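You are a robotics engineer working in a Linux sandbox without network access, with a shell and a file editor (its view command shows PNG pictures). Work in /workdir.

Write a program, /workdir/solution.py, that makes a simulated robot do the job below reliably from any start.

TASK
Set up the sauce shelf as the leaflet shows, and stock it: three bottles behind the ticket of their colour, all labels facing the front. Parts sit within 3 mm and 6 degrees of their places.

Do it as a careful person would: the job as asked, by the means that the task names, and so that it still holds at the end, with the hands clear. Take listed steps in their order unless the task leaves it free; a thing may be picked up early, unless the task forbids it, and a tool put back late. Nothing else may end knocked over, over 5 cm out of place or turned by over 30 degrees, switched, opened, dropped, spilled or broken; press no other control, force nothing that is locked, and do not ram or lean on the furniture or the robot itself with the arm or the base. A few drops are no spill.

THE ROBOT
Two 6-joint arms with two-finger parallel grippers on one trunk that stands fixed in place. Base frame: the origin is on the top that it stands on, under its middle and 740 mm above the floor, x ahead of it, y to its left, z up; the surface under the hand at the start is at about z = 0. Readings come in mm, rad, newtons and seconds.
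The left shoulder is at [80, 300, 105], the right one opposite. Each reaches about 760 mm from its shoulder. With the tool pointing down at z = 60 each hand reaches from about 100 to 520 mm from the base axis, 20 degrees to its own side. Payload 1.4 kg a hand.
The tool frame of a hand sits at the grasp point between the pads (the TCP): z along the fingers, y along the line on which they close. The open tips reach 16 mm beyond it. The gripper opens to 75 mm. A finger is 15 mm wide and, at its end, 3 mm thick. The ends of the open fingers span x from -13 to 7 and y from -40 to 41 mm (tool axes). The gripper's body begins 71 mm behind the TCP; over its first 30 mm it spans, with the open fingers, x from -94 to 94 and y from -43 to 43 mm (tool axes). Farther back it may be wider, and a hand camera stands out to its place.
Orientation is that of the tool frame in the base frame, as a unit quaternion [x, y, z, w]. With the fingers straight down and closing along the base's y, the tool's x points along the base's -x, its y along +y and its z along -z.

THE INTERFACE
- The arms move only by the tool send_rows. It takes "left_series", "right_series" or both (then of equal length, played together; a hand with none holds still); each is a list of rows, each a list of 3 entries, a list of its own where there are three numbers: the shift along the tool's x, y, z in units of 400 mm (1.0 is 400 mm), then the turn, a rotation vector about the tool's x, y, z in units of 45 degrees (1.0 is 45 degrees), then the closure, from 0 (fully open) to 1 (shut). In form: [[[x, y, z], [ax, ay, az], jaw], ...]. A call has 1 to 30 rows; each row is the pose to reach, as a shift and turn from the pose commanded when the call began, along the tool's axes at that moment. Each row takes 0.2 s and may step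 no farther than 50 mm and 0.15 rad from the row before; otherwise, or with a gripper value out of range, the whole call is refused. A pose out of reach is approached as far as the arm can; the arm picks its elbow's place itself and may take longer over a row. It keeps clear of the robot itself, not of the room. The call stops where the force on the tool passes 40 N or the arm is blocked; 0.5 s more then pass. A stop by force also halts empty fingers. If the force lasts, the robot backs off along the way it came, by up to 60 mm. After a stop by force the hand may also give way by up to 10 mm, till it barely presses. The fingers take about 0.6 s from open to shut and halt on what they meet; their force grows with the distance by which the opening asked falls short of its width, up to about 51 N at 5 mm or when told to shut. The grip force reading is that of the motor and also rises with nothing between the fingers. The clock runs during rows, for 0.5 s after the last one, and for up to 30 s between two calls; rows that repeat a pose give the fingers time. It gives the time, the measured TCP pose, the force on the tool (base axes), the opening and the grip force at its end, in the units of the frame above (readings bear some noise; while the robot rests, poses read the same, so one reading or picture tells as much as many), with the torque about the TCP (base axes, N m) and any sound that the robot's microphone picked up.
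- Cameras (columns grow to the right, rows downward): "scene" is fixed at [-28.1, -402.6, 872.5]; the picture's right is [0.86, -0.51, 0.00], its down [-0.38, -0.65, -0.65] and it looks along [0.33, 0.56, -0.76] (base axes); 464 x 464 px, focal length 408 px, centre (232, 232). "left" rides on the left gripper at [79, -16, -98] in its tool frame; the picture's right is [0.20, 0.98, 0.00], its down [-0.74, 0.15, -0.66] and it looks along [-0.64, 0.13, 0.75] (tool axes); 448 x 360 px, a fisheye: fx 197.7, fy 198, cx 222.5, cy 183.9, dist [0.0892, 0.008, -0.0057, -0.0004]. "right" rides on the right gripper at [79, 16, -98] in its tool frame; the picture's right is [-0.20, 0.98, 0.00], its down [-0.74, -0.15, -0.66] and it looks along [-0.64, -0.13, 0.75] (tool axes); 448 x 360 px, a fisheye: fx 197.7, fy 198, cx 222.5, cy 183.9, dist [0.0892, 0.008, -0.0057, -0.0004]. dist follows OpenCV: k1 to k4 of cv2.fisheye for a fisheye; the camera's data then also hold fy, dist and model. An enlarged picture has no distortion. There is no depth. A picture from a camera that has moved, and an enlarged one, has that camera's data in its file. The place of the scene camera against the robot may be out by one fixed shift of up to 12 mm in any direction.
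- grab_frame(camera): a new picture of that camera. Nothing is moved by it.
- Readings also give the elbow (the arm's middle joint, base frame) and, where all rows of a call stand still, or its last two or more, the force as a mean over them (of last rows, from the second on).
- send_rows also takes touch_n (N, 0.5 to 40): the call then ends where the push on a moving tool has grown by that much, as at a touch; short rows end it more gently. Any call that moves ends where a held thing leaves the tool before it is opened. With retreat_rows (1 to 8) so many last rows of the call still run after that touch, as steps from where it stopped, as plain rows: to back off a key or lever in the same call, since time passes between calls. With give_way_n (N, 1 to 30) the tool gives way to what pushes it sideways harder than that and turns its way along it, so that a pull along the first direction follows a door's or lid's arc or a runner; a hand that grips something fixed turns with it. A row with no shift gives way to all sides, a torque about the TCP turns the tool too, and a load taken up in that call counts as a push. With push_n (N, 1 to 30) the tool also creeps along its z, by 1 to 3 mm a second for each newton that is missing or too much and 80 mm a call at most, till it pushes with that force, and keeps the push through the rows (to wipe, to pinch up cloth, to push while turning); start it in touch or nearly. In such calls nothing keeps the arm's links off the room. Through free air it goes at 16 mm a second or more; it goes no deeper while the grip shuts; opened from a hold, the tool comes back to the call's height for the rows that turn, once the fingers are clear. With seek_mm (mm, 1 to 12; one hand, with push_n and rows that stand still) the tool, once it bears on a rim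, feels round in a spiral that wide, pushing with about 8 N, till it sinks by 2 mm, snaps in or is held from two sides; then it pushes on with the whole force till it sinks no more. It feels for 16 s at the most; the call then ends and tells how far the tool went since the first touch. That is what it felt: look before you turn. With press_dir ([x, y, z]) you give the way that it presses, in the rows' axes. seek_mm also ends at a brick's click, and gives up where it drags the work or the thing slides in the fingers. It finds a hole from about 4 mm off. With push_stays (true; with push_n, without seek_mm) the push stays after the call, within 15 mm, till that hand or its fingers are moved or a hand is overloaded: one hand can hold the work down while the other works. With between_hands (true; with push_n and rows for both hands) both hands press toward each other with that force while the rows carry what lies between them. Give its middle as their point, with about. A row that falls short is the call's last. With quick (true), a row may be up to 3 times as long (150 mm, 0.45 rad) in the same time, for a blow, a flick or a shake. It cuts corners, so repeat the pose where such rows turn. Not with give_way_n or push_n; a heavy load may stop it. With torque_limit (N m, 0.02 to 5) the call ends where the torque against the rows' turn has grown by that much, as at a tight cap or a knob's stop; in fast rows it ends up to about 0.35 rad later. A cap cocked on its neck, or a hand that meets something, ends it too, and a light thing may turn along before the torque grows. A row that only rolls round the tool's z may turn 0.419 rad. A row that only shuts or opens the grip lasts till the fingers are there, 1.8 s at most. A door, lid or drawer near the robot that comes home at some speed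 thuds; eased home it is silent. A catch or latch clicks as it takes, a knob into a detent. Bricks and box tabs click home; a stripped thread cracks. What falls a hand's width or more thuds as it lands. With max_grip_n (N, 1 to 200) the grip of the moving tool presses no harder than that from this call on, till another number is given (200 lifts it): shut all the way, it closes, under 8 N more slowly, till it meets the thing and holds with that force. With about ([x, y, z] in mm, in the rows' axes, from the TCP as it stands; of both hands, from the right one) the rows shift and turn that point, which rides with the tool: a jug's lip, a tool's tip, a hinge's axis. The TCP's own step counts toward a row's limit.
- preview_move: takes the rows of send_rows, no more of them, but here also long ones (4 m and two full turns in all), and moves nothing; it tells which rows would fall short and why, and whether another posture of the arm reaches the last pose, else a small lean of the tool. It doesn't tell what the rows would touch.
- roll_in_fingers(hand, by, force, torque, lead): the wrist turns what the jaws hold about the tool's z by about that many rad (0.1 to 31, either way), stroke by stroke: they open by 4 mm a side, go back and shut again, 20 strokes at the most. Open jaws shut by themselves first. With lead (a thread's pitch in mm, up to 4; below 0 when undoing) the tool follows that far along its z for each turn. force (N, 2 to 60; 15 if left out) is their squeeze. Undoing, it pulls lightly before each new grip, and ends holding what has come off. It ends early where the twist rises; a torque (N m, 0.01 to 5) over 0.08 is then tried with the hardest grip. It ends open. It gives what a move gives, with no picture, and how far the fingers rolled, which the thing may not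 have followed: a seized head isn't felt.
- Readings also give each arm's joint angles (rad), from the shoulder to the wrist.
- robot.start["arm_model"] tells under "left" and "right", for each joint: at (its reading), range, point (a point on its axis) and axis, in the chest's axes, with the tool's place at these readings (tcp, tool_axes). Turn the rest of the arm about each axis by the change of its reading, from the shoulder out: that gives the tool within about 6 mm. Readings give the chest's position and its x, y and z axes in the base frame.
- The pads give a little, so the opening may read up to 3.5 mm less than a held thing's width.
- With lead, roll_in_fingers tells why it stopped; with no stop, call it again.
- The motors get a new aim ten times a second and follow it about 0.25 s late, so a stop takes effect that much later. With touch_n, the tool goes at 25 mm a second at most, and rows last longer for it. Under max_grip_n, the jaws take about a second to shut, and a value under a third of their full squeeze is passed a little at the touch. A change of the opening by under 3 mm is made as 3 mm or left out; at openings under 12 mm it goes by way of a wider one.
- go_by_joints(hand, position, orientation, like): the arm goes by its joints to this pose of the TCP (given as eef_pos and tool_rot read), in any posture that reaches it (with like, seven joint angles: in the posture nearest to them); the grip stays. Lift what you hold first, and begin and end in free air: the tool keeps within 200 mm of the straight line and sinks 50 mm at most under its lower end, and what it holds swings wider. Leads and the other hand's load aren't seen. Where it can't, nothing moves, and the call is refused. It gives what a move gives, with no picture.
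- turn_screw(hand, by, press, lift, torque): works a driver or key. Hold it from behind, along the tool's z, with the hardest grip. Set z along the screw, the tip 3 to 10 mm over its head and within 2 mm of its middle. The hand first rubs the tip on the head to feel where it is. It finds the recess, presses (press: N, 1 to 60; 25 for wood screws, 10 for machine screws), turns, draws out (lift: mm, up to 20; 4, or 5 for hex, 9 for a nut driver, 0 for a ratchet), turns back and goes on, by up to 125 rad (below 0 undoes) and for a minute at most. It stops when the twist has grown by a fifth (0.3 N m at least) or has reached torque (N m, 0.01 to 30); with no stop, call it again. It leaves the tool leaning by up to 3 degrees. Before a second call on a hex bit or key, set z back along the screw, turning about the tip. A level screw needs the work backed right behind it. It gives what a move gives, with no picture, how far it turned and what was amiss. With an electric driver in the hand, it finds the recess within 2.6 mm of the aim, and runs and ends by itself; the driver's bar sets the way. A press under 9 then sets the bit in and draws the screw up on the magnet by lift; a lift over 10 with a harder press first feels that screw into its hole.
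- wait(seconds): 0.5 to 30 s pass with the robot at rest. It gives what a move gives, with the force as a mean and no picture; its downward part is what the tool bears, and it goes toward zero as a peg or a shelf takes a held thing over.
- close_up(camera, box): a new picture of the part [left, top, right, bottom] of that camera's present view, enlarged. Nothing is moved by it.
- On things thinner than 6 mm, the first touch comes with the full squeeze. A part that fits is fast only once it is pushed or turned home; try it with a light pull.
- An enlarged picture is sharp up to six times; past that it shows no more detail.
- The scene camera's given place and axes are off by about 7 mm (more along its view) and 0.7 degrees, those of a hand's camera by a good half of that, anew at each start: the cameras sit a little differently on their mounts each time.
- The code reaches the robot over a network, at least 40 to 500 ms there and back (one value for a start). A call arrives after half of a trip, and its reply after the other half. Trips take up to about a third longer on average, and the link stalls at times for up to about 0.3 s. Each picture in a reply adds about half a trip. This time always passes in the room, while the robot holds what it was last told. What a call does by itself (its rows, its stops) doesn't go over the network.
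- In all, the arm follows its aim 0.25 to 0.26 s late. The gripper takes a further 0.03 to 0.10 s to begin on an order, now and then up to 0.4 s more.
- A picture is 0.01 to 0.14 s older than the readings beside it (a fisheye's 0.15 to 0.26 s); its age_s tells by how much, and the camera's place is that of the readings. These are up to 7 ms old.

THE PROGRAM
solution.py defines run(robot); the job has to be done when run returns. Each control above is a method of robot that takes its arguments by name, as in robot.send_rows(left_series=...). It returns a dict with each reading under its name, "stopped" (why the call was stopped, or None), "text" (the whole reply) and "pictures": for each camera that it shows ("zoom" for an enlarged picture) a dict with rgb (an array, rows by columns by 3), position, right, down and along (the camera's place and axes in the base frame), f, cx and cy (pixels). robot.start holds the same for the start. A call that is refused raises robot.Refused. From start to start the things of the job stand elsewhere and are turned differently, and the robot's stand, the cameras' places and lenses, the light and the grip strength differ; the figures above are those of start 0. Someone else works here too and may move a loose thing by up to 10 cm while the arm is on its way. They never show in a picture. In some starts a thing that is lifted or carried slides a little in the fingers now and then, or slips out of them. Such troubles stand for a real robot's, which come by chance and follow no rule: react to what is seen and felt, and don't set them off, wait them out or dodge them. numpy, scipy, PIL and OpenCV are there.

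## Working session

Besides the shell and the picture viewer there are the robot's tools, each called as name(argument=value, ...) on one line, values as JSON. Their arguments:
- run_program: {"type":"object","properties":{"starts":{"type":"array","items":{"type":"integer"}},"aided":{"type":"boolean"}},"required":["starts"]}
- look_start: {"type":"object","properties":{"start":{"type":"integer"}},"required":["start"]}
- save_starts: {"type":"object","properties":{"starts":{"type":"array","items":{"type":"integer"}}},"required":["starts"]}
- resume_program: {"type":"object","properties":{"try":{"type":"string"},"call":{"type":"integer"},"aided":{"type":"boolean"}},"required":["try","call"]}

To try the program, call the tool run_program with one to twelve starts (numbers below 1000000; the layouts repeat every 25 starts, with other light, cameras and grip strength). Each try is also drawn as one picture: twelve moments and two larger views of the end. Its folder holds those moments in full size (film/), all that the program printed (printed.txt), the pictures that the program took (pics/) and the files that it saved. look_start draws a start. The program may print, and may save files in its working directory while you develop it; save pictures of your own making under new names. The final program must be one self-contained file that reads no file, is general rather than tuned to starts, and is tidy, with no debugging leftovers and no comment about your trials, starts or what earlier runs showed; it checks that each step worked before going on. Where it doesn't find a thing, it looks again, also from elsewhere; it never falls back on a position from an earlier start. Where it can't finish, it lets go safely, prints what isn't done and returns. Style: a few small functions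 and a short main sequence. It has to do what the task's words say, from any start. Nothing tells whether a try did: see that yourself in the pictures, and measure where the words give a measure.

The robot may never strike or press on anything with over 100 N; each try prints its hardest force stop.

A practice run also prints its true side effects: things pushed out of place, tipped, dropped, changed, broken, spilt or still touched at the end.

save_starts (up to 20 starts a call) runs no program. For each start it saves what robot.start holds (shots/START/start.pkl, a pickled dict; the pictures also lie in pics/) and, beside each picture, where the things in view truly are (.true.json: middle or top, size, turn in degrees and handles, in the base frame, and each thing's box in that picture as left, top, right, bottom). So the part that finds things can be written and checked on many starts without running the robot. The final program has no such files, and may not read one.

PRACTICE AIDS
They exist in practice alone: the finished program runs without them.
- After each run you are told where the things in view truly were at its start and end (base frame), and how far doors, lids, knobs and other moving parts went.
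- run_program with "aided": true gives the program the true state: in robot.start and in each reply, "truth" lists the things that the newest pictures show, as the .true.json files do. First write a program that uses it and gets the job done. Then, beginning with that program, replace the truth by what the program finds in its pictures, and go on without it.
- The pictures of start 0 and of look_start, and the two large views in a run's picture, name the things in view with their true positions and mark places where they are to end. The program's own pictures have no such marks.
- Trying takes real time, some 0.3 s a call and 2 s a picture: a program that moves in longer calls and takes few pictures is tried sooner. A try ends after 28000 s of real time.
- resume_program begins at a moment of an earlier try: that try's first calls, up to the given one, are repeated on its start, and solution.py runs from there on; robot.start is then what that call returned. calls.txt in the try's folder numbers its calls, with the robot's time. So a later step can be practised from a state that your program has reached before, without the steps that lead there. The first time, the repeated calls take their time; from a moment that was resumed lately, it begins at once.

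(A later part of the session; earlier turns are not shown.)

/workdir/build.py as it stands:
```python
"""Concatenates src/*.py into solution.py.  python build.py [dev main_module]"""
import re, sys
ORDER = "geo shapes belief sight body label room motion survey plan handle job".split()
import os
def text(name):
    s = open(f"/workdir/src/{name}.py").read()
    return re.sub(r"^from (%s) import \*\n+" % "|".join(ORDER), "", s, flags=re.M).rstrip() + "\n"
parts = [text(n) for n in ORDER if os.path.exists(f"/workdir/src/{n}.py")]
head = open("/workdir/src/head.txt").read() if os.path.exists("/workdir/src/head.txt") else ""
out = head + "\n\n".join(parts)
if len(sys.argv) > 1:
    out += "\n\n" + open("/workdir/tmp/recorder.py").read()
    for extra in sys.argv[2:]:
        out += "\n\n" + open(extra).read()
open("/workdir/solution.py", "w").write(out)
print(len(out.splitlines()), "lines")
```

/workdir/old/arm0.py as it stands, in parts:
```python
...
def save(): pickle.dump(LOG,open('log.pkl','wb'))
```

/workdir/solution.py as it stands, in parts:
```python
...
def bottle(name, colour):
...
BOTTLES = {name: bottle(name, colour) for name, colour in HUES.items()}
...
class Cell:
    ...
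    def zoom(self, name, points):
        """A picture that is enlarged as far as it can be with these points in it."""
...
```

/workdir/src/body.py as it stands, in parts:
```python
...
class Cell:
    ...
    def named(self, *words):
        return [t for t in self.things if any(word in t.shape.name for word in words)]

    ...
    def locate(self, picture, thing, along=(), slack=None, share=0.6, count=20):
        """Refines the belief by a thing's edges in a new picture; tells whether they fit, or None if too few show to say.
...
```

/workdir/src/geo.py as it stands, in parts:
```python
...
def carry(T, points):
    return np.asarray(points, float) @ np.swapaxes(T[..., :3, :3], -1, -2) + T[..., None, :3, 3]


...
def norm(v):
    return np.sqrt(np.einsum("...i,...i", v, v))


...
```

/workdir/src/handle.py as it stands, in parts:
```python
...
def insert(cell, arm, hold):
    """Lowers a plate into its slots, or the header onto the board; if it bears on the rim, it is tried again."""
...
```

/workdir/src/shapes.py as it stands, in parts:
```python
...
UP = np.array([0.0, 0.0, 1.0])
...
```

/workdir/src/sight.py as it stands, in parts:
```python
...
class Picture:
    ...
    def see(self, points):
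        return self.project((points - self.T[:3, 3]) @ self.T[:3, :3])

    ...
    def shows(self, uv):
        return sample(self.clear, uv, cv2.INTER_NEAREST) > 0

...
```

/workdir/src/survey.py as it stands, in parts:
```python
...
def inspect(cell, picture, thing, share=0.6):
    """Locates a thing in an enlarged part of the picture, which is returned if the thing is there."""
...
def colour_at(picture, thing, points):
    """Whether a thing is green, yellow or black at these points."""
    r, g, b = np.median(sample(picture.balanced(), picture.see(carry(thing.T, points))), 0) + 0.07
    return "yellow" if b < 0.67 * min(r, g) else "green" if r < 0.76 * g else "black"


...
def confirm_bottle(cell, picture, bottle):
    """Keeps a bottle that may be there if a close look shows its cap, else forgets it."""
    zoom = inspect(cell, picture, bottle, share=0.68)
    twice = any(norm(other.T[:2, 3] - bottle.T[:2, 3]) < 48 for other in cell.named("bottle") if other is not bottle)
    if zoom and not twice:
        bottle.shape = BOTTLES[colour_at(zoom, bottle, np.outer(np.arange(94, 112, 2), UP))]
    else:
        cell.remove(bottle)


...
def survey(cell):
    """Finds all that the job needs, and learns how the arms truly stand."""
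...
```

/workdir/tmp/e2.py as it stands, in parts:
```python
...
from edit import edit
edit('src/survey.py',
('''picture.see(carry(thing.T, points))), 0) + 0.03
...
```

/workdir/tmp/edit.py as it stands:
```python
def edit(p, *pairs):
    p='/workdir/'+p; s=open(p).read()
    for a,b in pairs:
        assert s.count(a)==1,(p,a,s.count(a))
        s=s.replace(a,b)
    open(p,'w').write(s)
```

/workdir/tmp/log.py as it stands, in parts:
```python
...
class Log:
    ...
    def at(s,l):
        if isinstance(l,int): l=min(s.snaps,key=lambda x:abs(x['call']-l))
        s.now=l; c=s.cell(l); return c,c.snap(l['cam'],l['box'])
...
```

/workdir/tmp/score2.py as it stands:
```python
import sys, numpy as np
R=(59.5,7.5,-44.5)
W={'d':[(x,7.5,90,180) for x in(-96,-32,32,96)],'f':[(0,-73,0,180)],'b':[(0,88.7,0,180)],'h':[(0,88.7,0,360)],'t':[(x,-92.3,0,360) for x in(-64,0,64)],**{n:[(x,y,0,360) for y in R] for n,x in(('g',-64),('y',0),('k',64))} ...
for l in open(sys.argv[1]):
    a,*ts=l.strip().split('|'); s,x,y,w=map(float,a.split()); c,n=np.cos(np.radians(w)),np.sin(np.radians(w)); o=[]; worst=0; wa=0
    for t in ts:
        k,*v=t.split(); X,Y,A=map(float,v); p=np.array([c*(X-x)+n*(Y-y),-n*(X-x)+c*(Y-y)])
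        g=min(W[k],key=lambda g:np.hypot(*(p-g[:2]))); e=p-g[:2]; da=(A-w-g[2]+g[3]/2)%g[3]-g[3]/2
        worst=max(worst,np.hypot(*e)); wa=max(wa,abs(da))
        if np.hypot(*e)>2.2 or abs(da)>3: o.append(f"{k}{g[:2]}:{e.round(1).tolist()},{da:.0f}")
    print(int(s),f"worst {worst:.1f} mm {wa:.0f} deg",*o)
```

```bash
cd /workdir; cat > tmp/end034.txt <<'E'
327 375 187 -88|d 380 283 1|d 382 219 2|d 384 155 2|d 386 91 1|f 302 184 -88|b 465 189 -88|h 466 188 -88|t 281 248 -88|g 381 251 -89|g 435 253 -88|g 329 249 -87|t 283 184 -88|y 384 188 -88|y 436 187 -89|y 331 185 -87
314 374 282 -3|d 406 287 -93|d 342 291 -94|d 278 295 -94|d 470 284 87|f 370 209 -3|b 379 371 -3|h 379 371 -3|t 304 193 -3|g 313 345 -4|g 311 293 -5|g 307 241 -4|t 368 189 -4|y 378 342 -3|y 374 289 -2|y 370 236 -3
315 346 179 93|d 334 277 3|d 337 210 3|d 340 147 3|f 421 183 -87|b 257 175 -87|h 256 175 93|t 442 119 93|g 291 112 96|g 342 115 94|g 394 118 93|t 438 183 93|y 390 180 93|y 285 175 94|y 338 180 93|t 435 247 93
316 247 144 -95|d 262 239 -5|d 257 175 -5|d 252 112 -5|d 247 48 -5|f 174 150 -95|b 336 136 -95|h 336 136 -95|t 160 216 -95|g 311 203 -96|g 261 207 -95|g 207 213 -95|t 154 152 -95|y 306 140 -94|y 202 149 -94|y 254 142 -94
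318 377 194 -84|d 382 226 5|d 375 292 6|d 388 163 5|d 394 99 6|f 304 186 -84|b 466 202 -84|h 466 202 -84|t 278 249 -84|g 380 260 -84|g 431 264 -84|g 327 254 -84|t 285 185 -85|y 438 201 -84|y 333 190 -83|y 386 194 -85
319 389 190 -90|d 396 286 0|d 397 222 0|d 397 158 0|d 398 94 0|f 316 190 -90|b 478 190 -90|h 478 190 -89|t 296 253 -90|g 396 254 -90|g 448 255 -90|g 345 254 -89|t 297 189 -89|y 449 191 -89|y 344 189 -89|y 397 190 -90
320 302 196 -83|d 297 293 7|d 306 229 7|d 314 165 8|d 322 102 7|f 229 187 -83|b 391 207 -83|h 391 207 -83|t 202 247 -82|g 302 260 -82|g 353 268 -82|g 249 253 -82|t 210 185 -83|y 362 203 -83|y 257 191 -80|y 308 197 -82
321 322 178 -93|d 335 274 -3|d 331 210 -3|d 327 146 -3|d 323 82 -4|f 248 183 -93|b 411 174 -93|h 410 173 -93|t 233 248 -93|g 385 238 -92|g 281 245 -93|g 333 243 -93|t 229 183 -93|y 330 177 -93|y 277 181 -93|y 382 176 -92
312 358 175 -86|d 358 271 4|d 363 208 4|d 368 144 4|d 372 79 4|f 284 170 -86|b 447 181 -86|h 447 180 -86|t 261 232 -86|g 369 112 -86|g 414 244 -87|g 360 239 -86|t 265 168 -86|y 419 180 -85|y 366 177 -84|y 311 173 -87
323 343 202 -11|b 360 291 -11|h 361 294 -11
E
python tmp/score2.py tmp/end034.txt; python tmp/last.py 034 tmp/end034.txt 0 8 tmp/l1.png
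python - <<'E'
import glob, os
from PIL import Image, ImageDraw
M=Image.new('RGB',(1800,900))
for i,s in enumerate((312,313,317,323)):
    f=sorted(glob.glob(f'/workdir/runs/034_start{s}/film/*.png'))[-1]; im=Image.open(f).convert('RGB'); w,h=im.size
    im=im.crop((int(.3*w),int(.25*h),int(.8*w),int(.75*h))).resize((450,450),Image.BICUBIC); ImageDraw.Draw(im).text((2,2),str(s),fill='red'); M.paste(im,(450*i,0))
    z=sorted(glob.glob(f'/workdir/runs/034_start{s}/pics/*_zoom.png'),key=lambda p:int(os.path.basename(p).split('_')[0]))[-1]
    im=Image.open(z).convert('RGB'); ImageDraw.Draw(im).text((2,2),os.path.basename(z),fill='red'); M.paste(im,(450*i,450))
M.save('/workdir/tmp/l2.png')
E
grep -n -i "left the tool\|thud" runs/034_start313/calls.txt runs/034_start323/calls.txt | cut -c1-200 | head; tail -3 runs/034_start317/calls.txt | cut -c1-200
```

```text
327 worst 3.2 mm 1 deg h(0, 88.7):[2.2, 2.3],0 g(-64, 59.5):[0.1, 2.8],0 y(0, 59.5):[2.1, 1.5],-1
314 worst 2.3 mm 2 deg y(0, -44.5):[-1.6, -1.6],0
315 worst 2.6 mm 3 deg d(96, 7.5):[2.5, -0.6],0
316 worst 1.8 mm 1 deg
318 worst 2.7 mm 1 deg g(-64, 7.5):[-1.3, 2.4],0
319 worst 1.5 mm 1 deg
320 worst 1.5 mm 3 deg
321 worst 1.6 mm 1 deg
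312 worst 127.6 mm 2 deg g(-64, 7.5):[127.6, -0.9],0 y(0, -44.5):[-1.3, -2.5],-1
323 worst 5.0 mm 0 deg h(0, 88.7):[0.1, 5.0],0
1186 2384.7 s send_rows
1187 2385.0 s close_up
1188 2390.2 s send_rows
```

View /workdir/tmp/l2.png

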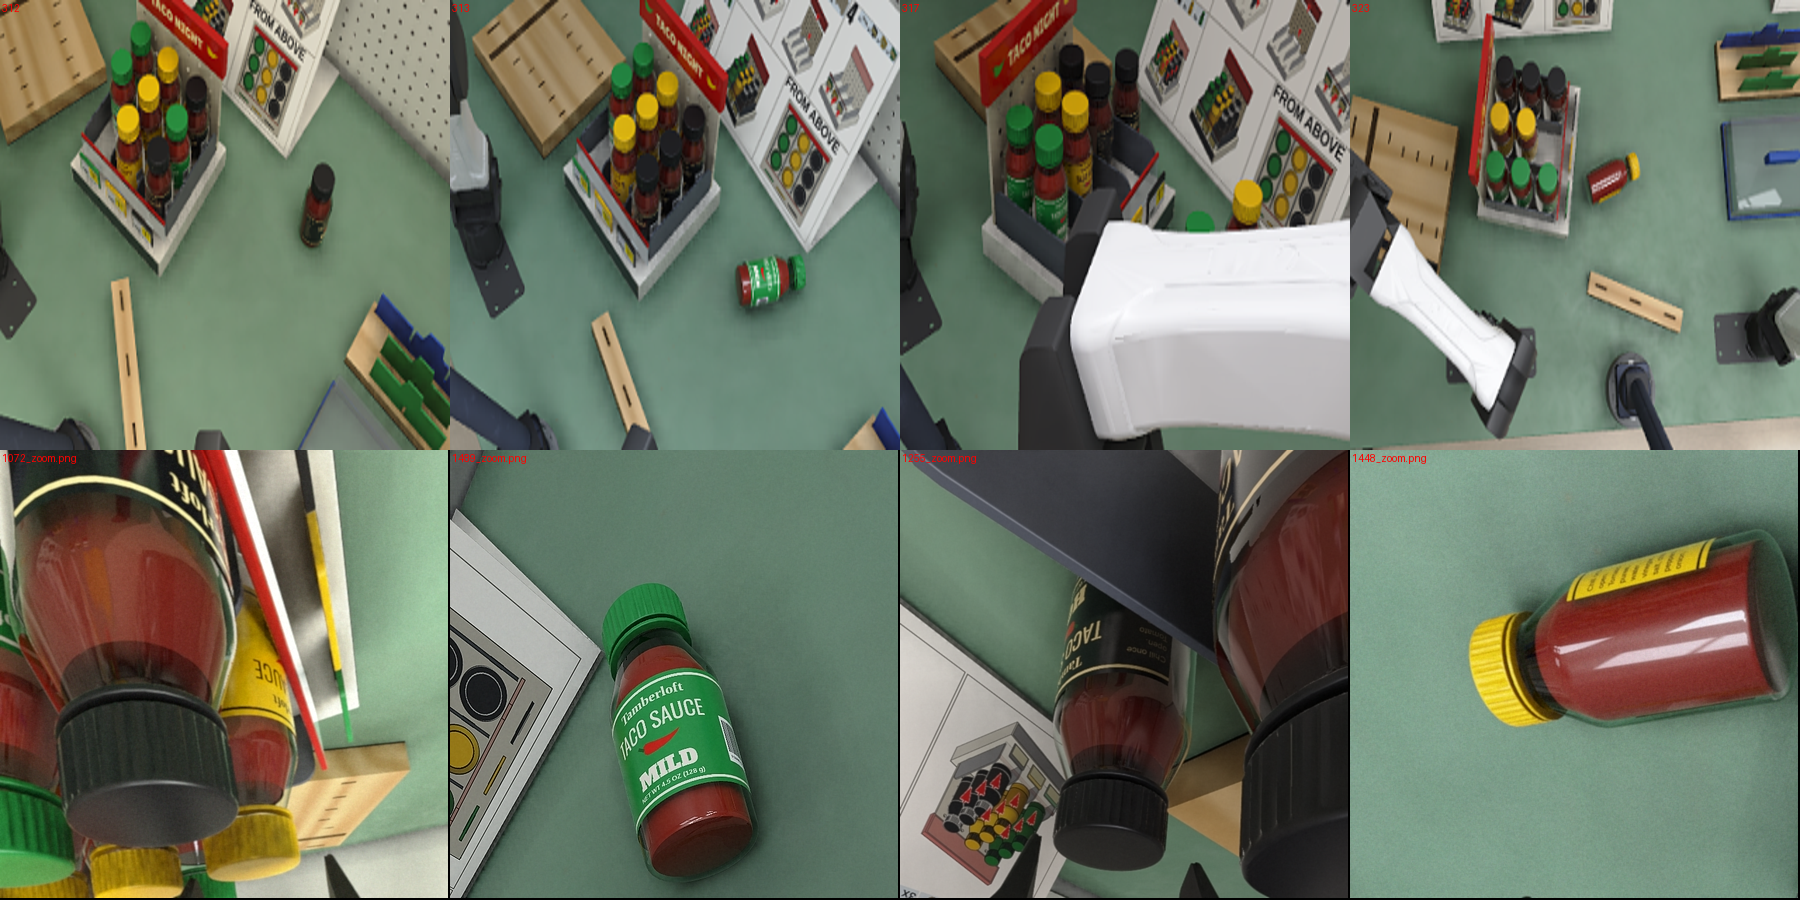

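View /workdir/tmp/l1.png

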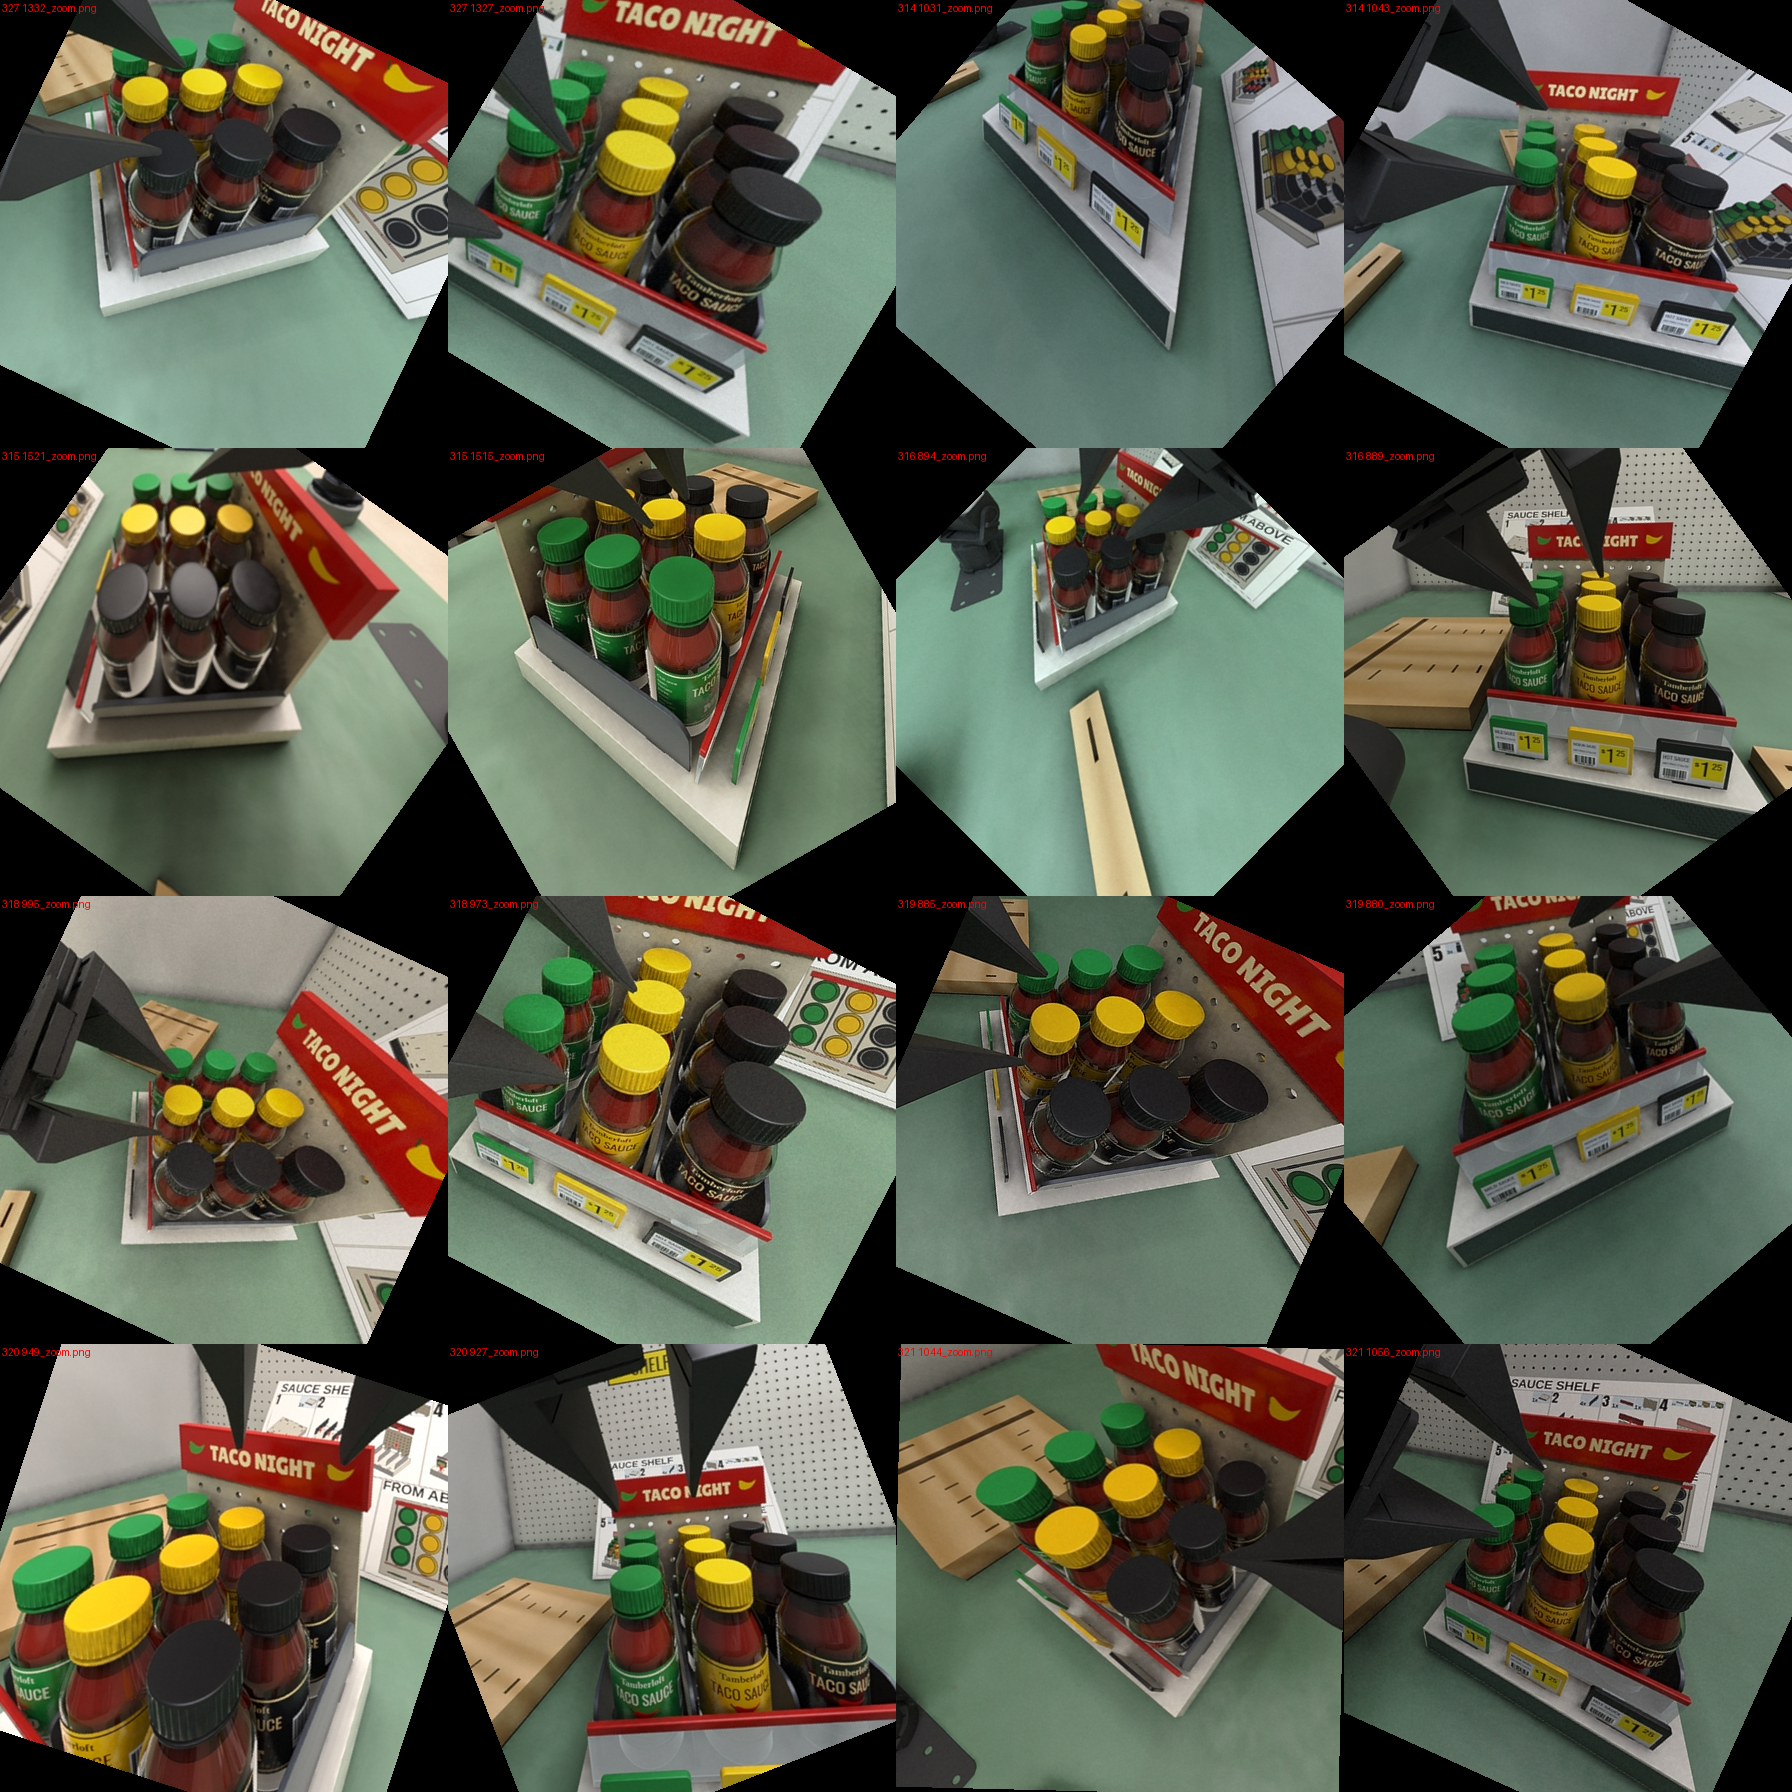

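```bash
cd /workdir; python - <<'E'
import glob, os
from PIL import Image, ImageDraw
k=lambda p:int(os.path.basename(p).split('_')[0])
M=Image.new('RGB',(1800,900))
zs=sorted(glob.glob('/workdir/runs/034_start312/pics/*_zoom.png'),key=k)[1:13]
ps=sorted(glob.glob('/workdir/runs/034_start317/pics/*_left.png'),key=k)[-6:]
for i,z in enumerate(zs+ps):
    im=Image.open(z).convert('RGB'); im.thumbnail((300,300)); ImageDraw.Draw(im).text((2,2),os.path.basename(z),fill='red'); M.paste(im,(300*(i%6),300*(i//6)))
M.save('/workdir/tmp/l2.png')
E
cmp solution.py runs/034_start312/solution.py && echo same
```

```text
same
```

View /workdir/tmp/l2.png

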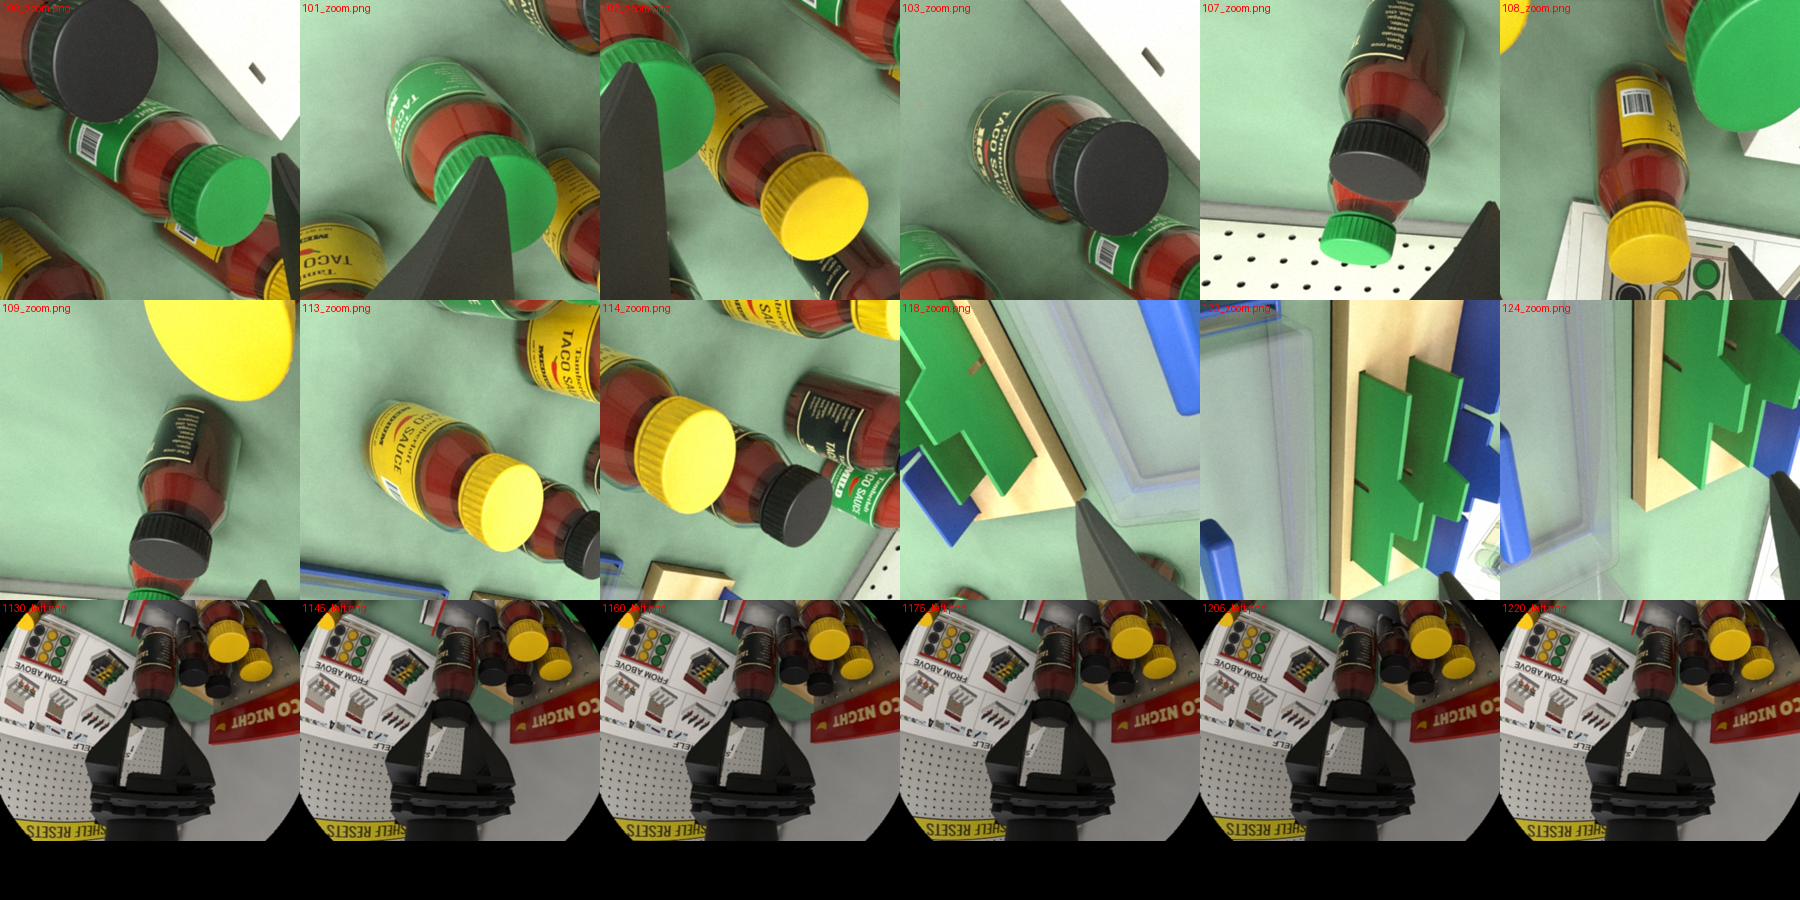

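View /workdir/runs/034_start317/film.png

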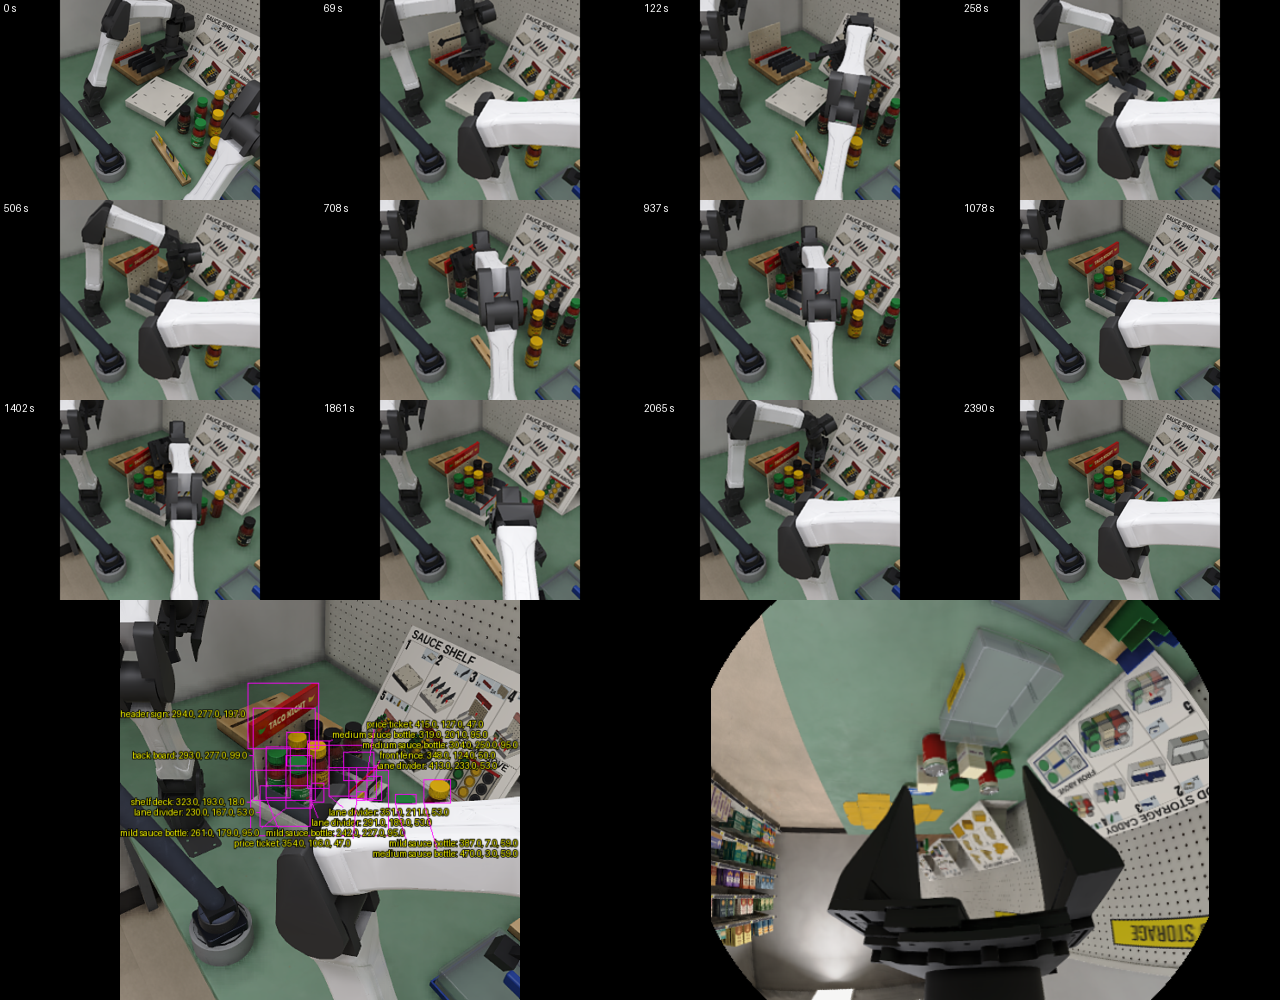

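```bash
cd /workdir; grep -n "def shows" -A7 src/sight.py; grep -n "self.clear" src/*.py | cut -c1-170; cat > tmp/cap.py <<'E'
import sys; sys.path.insert(0,'/workdir/tmp')
from log import *
cap=np.outer(np.arange(94,112,2),UP)
for r in sorted(glob.glob('/workdir/runs/'+sys.argv[1])):
    G=Log(r); out=[]
    for l in [l for l in G.snaps if l['box'] is not None and 70<l['call']<115][:11]:
        c,p=G.at(l); bs=c.named('bottle')
        if not bs: continue
        b=min(bs,key=lambda b:norm(np.nan_to_num(p.see(at(b.T,(0,0,70))[None])[0],nan=9999)-224))
        if not c.locate(p,b,share=0.68): continue
        s=p.shows(p.see(carry(b.T,cap))).mean(); n=colour_at(p,b,cap)
        out.append(f"{n[0]}{'' if n in b.shape.name else '!'}{s:.1f}")
    print(r.split('/')[-1],*out,flush=True)
E
(timeout 70 python tmp/cap.py '031_*' &  timeout 70 python tmp/cap.py '032_*'; wait)
```

```text
48:    def shows(self, uv):
49-        return sample(self.clear, uv, cv2.INTER_NEAREST) > 0
50-
51-    def balanced(self):
52-        """Colours in which the deck is white, judged by the green of the bench."""
53-        rgb = cv2.GaussianBlur(self.rgb.astype(np.float32), (0, 0), 0.6)
54-        r, g, b = np.moveaxis(rgb + 4, 2, 0)
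55-        bench = (g > 1.08 * r) & (g < 1.7 * r) & (g > 1.03 * b) & (g < 1.55 * b) & (g > 55)
src/sight.py:16:        self.clear = np.ones(self.rgb.shape[:2], np.uint8)
src/sight.py:18:            self.clear = cv2.circle(self.clear * 0, tuple(int(v) for v in self.centre), 226, 1, -1)
src/sight.py:19:        self.clear[:2] = self.clear[-2:] = self.clear[:, :2] = self.clear[:, -2:] = 0
src/sight.py:31:        small, size = copy.copy(self), (np.array(self.clear.shape[::-1]) / factor).astype(int)
src/sight.py:32:        scale = size / self.clear.shape[::-1]
src/sight.py:34:        small.smooth, small.clear = (cv2.resize(image, size, interpolation=cv2.INTER_AREA) for image in (self.smooth, self.clear))
src/sight.py:46:            cv2.fillConvexPoly(self.clear, hull, 0)
src/sight.py:49:        return sample(self.clear, uv, cv2.INTER_NEAREST) > 0
031_start200 g1.0 y1.0 g1.0 y1.0 b1.0 g1.0 b1.0 b1.0 y1.0
032_start205 g1.0 y1.0 y1.0 b1.0 g1.0 y1.0 b1.0 b1.0 g1.0
031_start202 g1.0 g1.0 y1.0 b1.0 b1.0 y1.0 b1.0 g1.0 y1.0
032_start208 y1.0 y1.0 b1.0 g1.0 y1.0 y1.0 b1.0 g1.0 y1.0
031_start203 g1.0 g1.0 y1.0 y1.0 b1.0 b1.0 y1.0 g1.0 b1.0
031_start205 g1.0 y1.0 y1.0 b1.0 b1.0 g1.0 y1.0 b1.0 g1.0
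032_start213 g1.0 g1.0 y1.0 y1.0 b1.0 y1.0 b1.0 b1.0 g1.0
031_start208 g1.0 g1.0 y1.0 y1.0 y1.0 b1.0 b1.0 g1.0 b1.0
032_start215 g1.0 y1.0 g1.0 b1.0 b1.0 g1.0 y1.0 b1.0 g1.0
031_start209 g1.0 y1.0 b1.0 g1.0 y1.0 b1.0 g1.0 y1.0 b1.0
032_start219 b1.0 g1.0 g1.0 y1.0 b1.0 g1.0 y1.0 y1.0 b1.0
031_start213 g1.0 g1.0 y1.0 y1.0 b1.0 g1.0 b1.0 y1.0 b1.0
032_start222 g1.0 y1.0 b1.0 g1.0 g1.0 y1.0 g1.0 b1.0
031_start215 g1.0 y1.0 y1.0 b1.0 b1.0 g1.0 y1.0 g1.0 b1.0
032_start226 g1.0 y1.0 y1.0 b1.0 b1.0 g1.0 b1.0 g1.0 y1.0
031_start217 g1.0 y1.0 y1.0 b1.0 b1.0 b1.0 g1.0 y1.0 g1.0 y0.0
031_start219 b1.0 g1.0 y1.0 y1.0 b0.7 b1.0 g1.0 y1.0 g1.0
032_start229 y1.0 y1.0 b1.0 g1.0 g1.0 y1.0 g1.0 b1.0 b1.0
031_start222 g1.0 y1.0 g1.0 y1.0 b1.0 b1.0 b1.0 y1.0 b1.0
032_start231 g1.0 g1.0 b1.0 y1.0 y1.0 b1.0 y1.0 g1.0 y1.0
032_start235 g1.0 g1.0 g1.0 y1.0 y1.0 y1.0 b1.0 b1.0 b1.0
031_start223 g1.0 b1.0 g1.0 y1.0 y1.0 b1.0 g1.0 y1.0 b1.0
032_start239 b1.0 y1.0 y1.0 b1.0 y1.0 g1.0 g1.0 y1.0 g1.0
032_start241 g1.0 b1.0 y1.0 b1.0 g1.0 y1.0 b1.0 y1.0 b1.0
```

```bash
cd /workdir; cp solution.py old/solution_run034.py; python - <<'E'
import sys; sys.path.insert(0,'tmp')
from edit import edit
edit('src/survey.py',
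('''    zoom = inspect(cell, picture, bottle, share=0.68)
''','''    zoom, cap = inspect(cell, picture, bottle, share=0.68), np.outer(np.arange(94, 112, 2), UP)
'''),
('''    if zoom and not twice:
        bottle.shape = BOTTLES[colour_at(zoom, bottle, np.outer(np.arange(94, 112, 2), UP))]''',
'''    if zoom and not twice and zoom.shows(zoom.see(carry(bottle.T, cap))).mean() > 0.6:
        bottle.shape = BOTTLES[colour_at(zoom, bottle, cap)]'''))
E
python build.py; diff old/solution_run034.py solution.py; cat > tmp/cap2.py <<'E'
import sys; sys.path.insert(0,'/workdir/tmp')
from log import *
import survey as S
for r in sys.argv[1:]:
    G=Log(r); out=[]
    for l in [l for l in G.snaps if l['box'] is not None and 70<l['call']<115][:11]:
        c,p=G.at(l); bs=c.named('bottle')
        if not bs: continue
        b=min(bs,key=lambda b:norm(np.nan_to_num(p.see(at(b.T,(0,0,70))[None])[0],nan=9999)-224))
        c.zoom=lambda *a,**k:p
        S.confirm_bottle(c,p,b); out.append(b.shape.name[0] if b in c.things else '-')
    print(r,*out)
E
timeout 60 python tmp/cap2.py 031_start200 031_start217 031_start219 032_start241; python -c "import solution; print(callable(solution.run))"
```

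```text
2593 lines
1504c1504
<     zoom = inspect(cell, picture, bottle, share=0.68)
---
>     zoom, cap = inspect(cell, picture, bottle, share=0.68), np.outer(np.arange(94, 112, 2), UP)
1506,1507c1506,1507
<     if zoom and not twice:
<         bottle.shape = BOTTLES[colour_at(zoom, bottle, np.outer(np.arange(94, 112, 2), UP))]
---
>     if zoom and not twice and zoom.shows(zoom.see(carry(bottle.T, cap))).mean() > 0.6:
>         bottle.shape = BOTTLES[colour_at(zoom, bottle, cap)]
031_start200 g y g y b g b b y - -
031_start217 g y y b b b g y g - -
031_start219 b g y y b b g y g - -
032_start241 g b y b g y b y b - -
True
```

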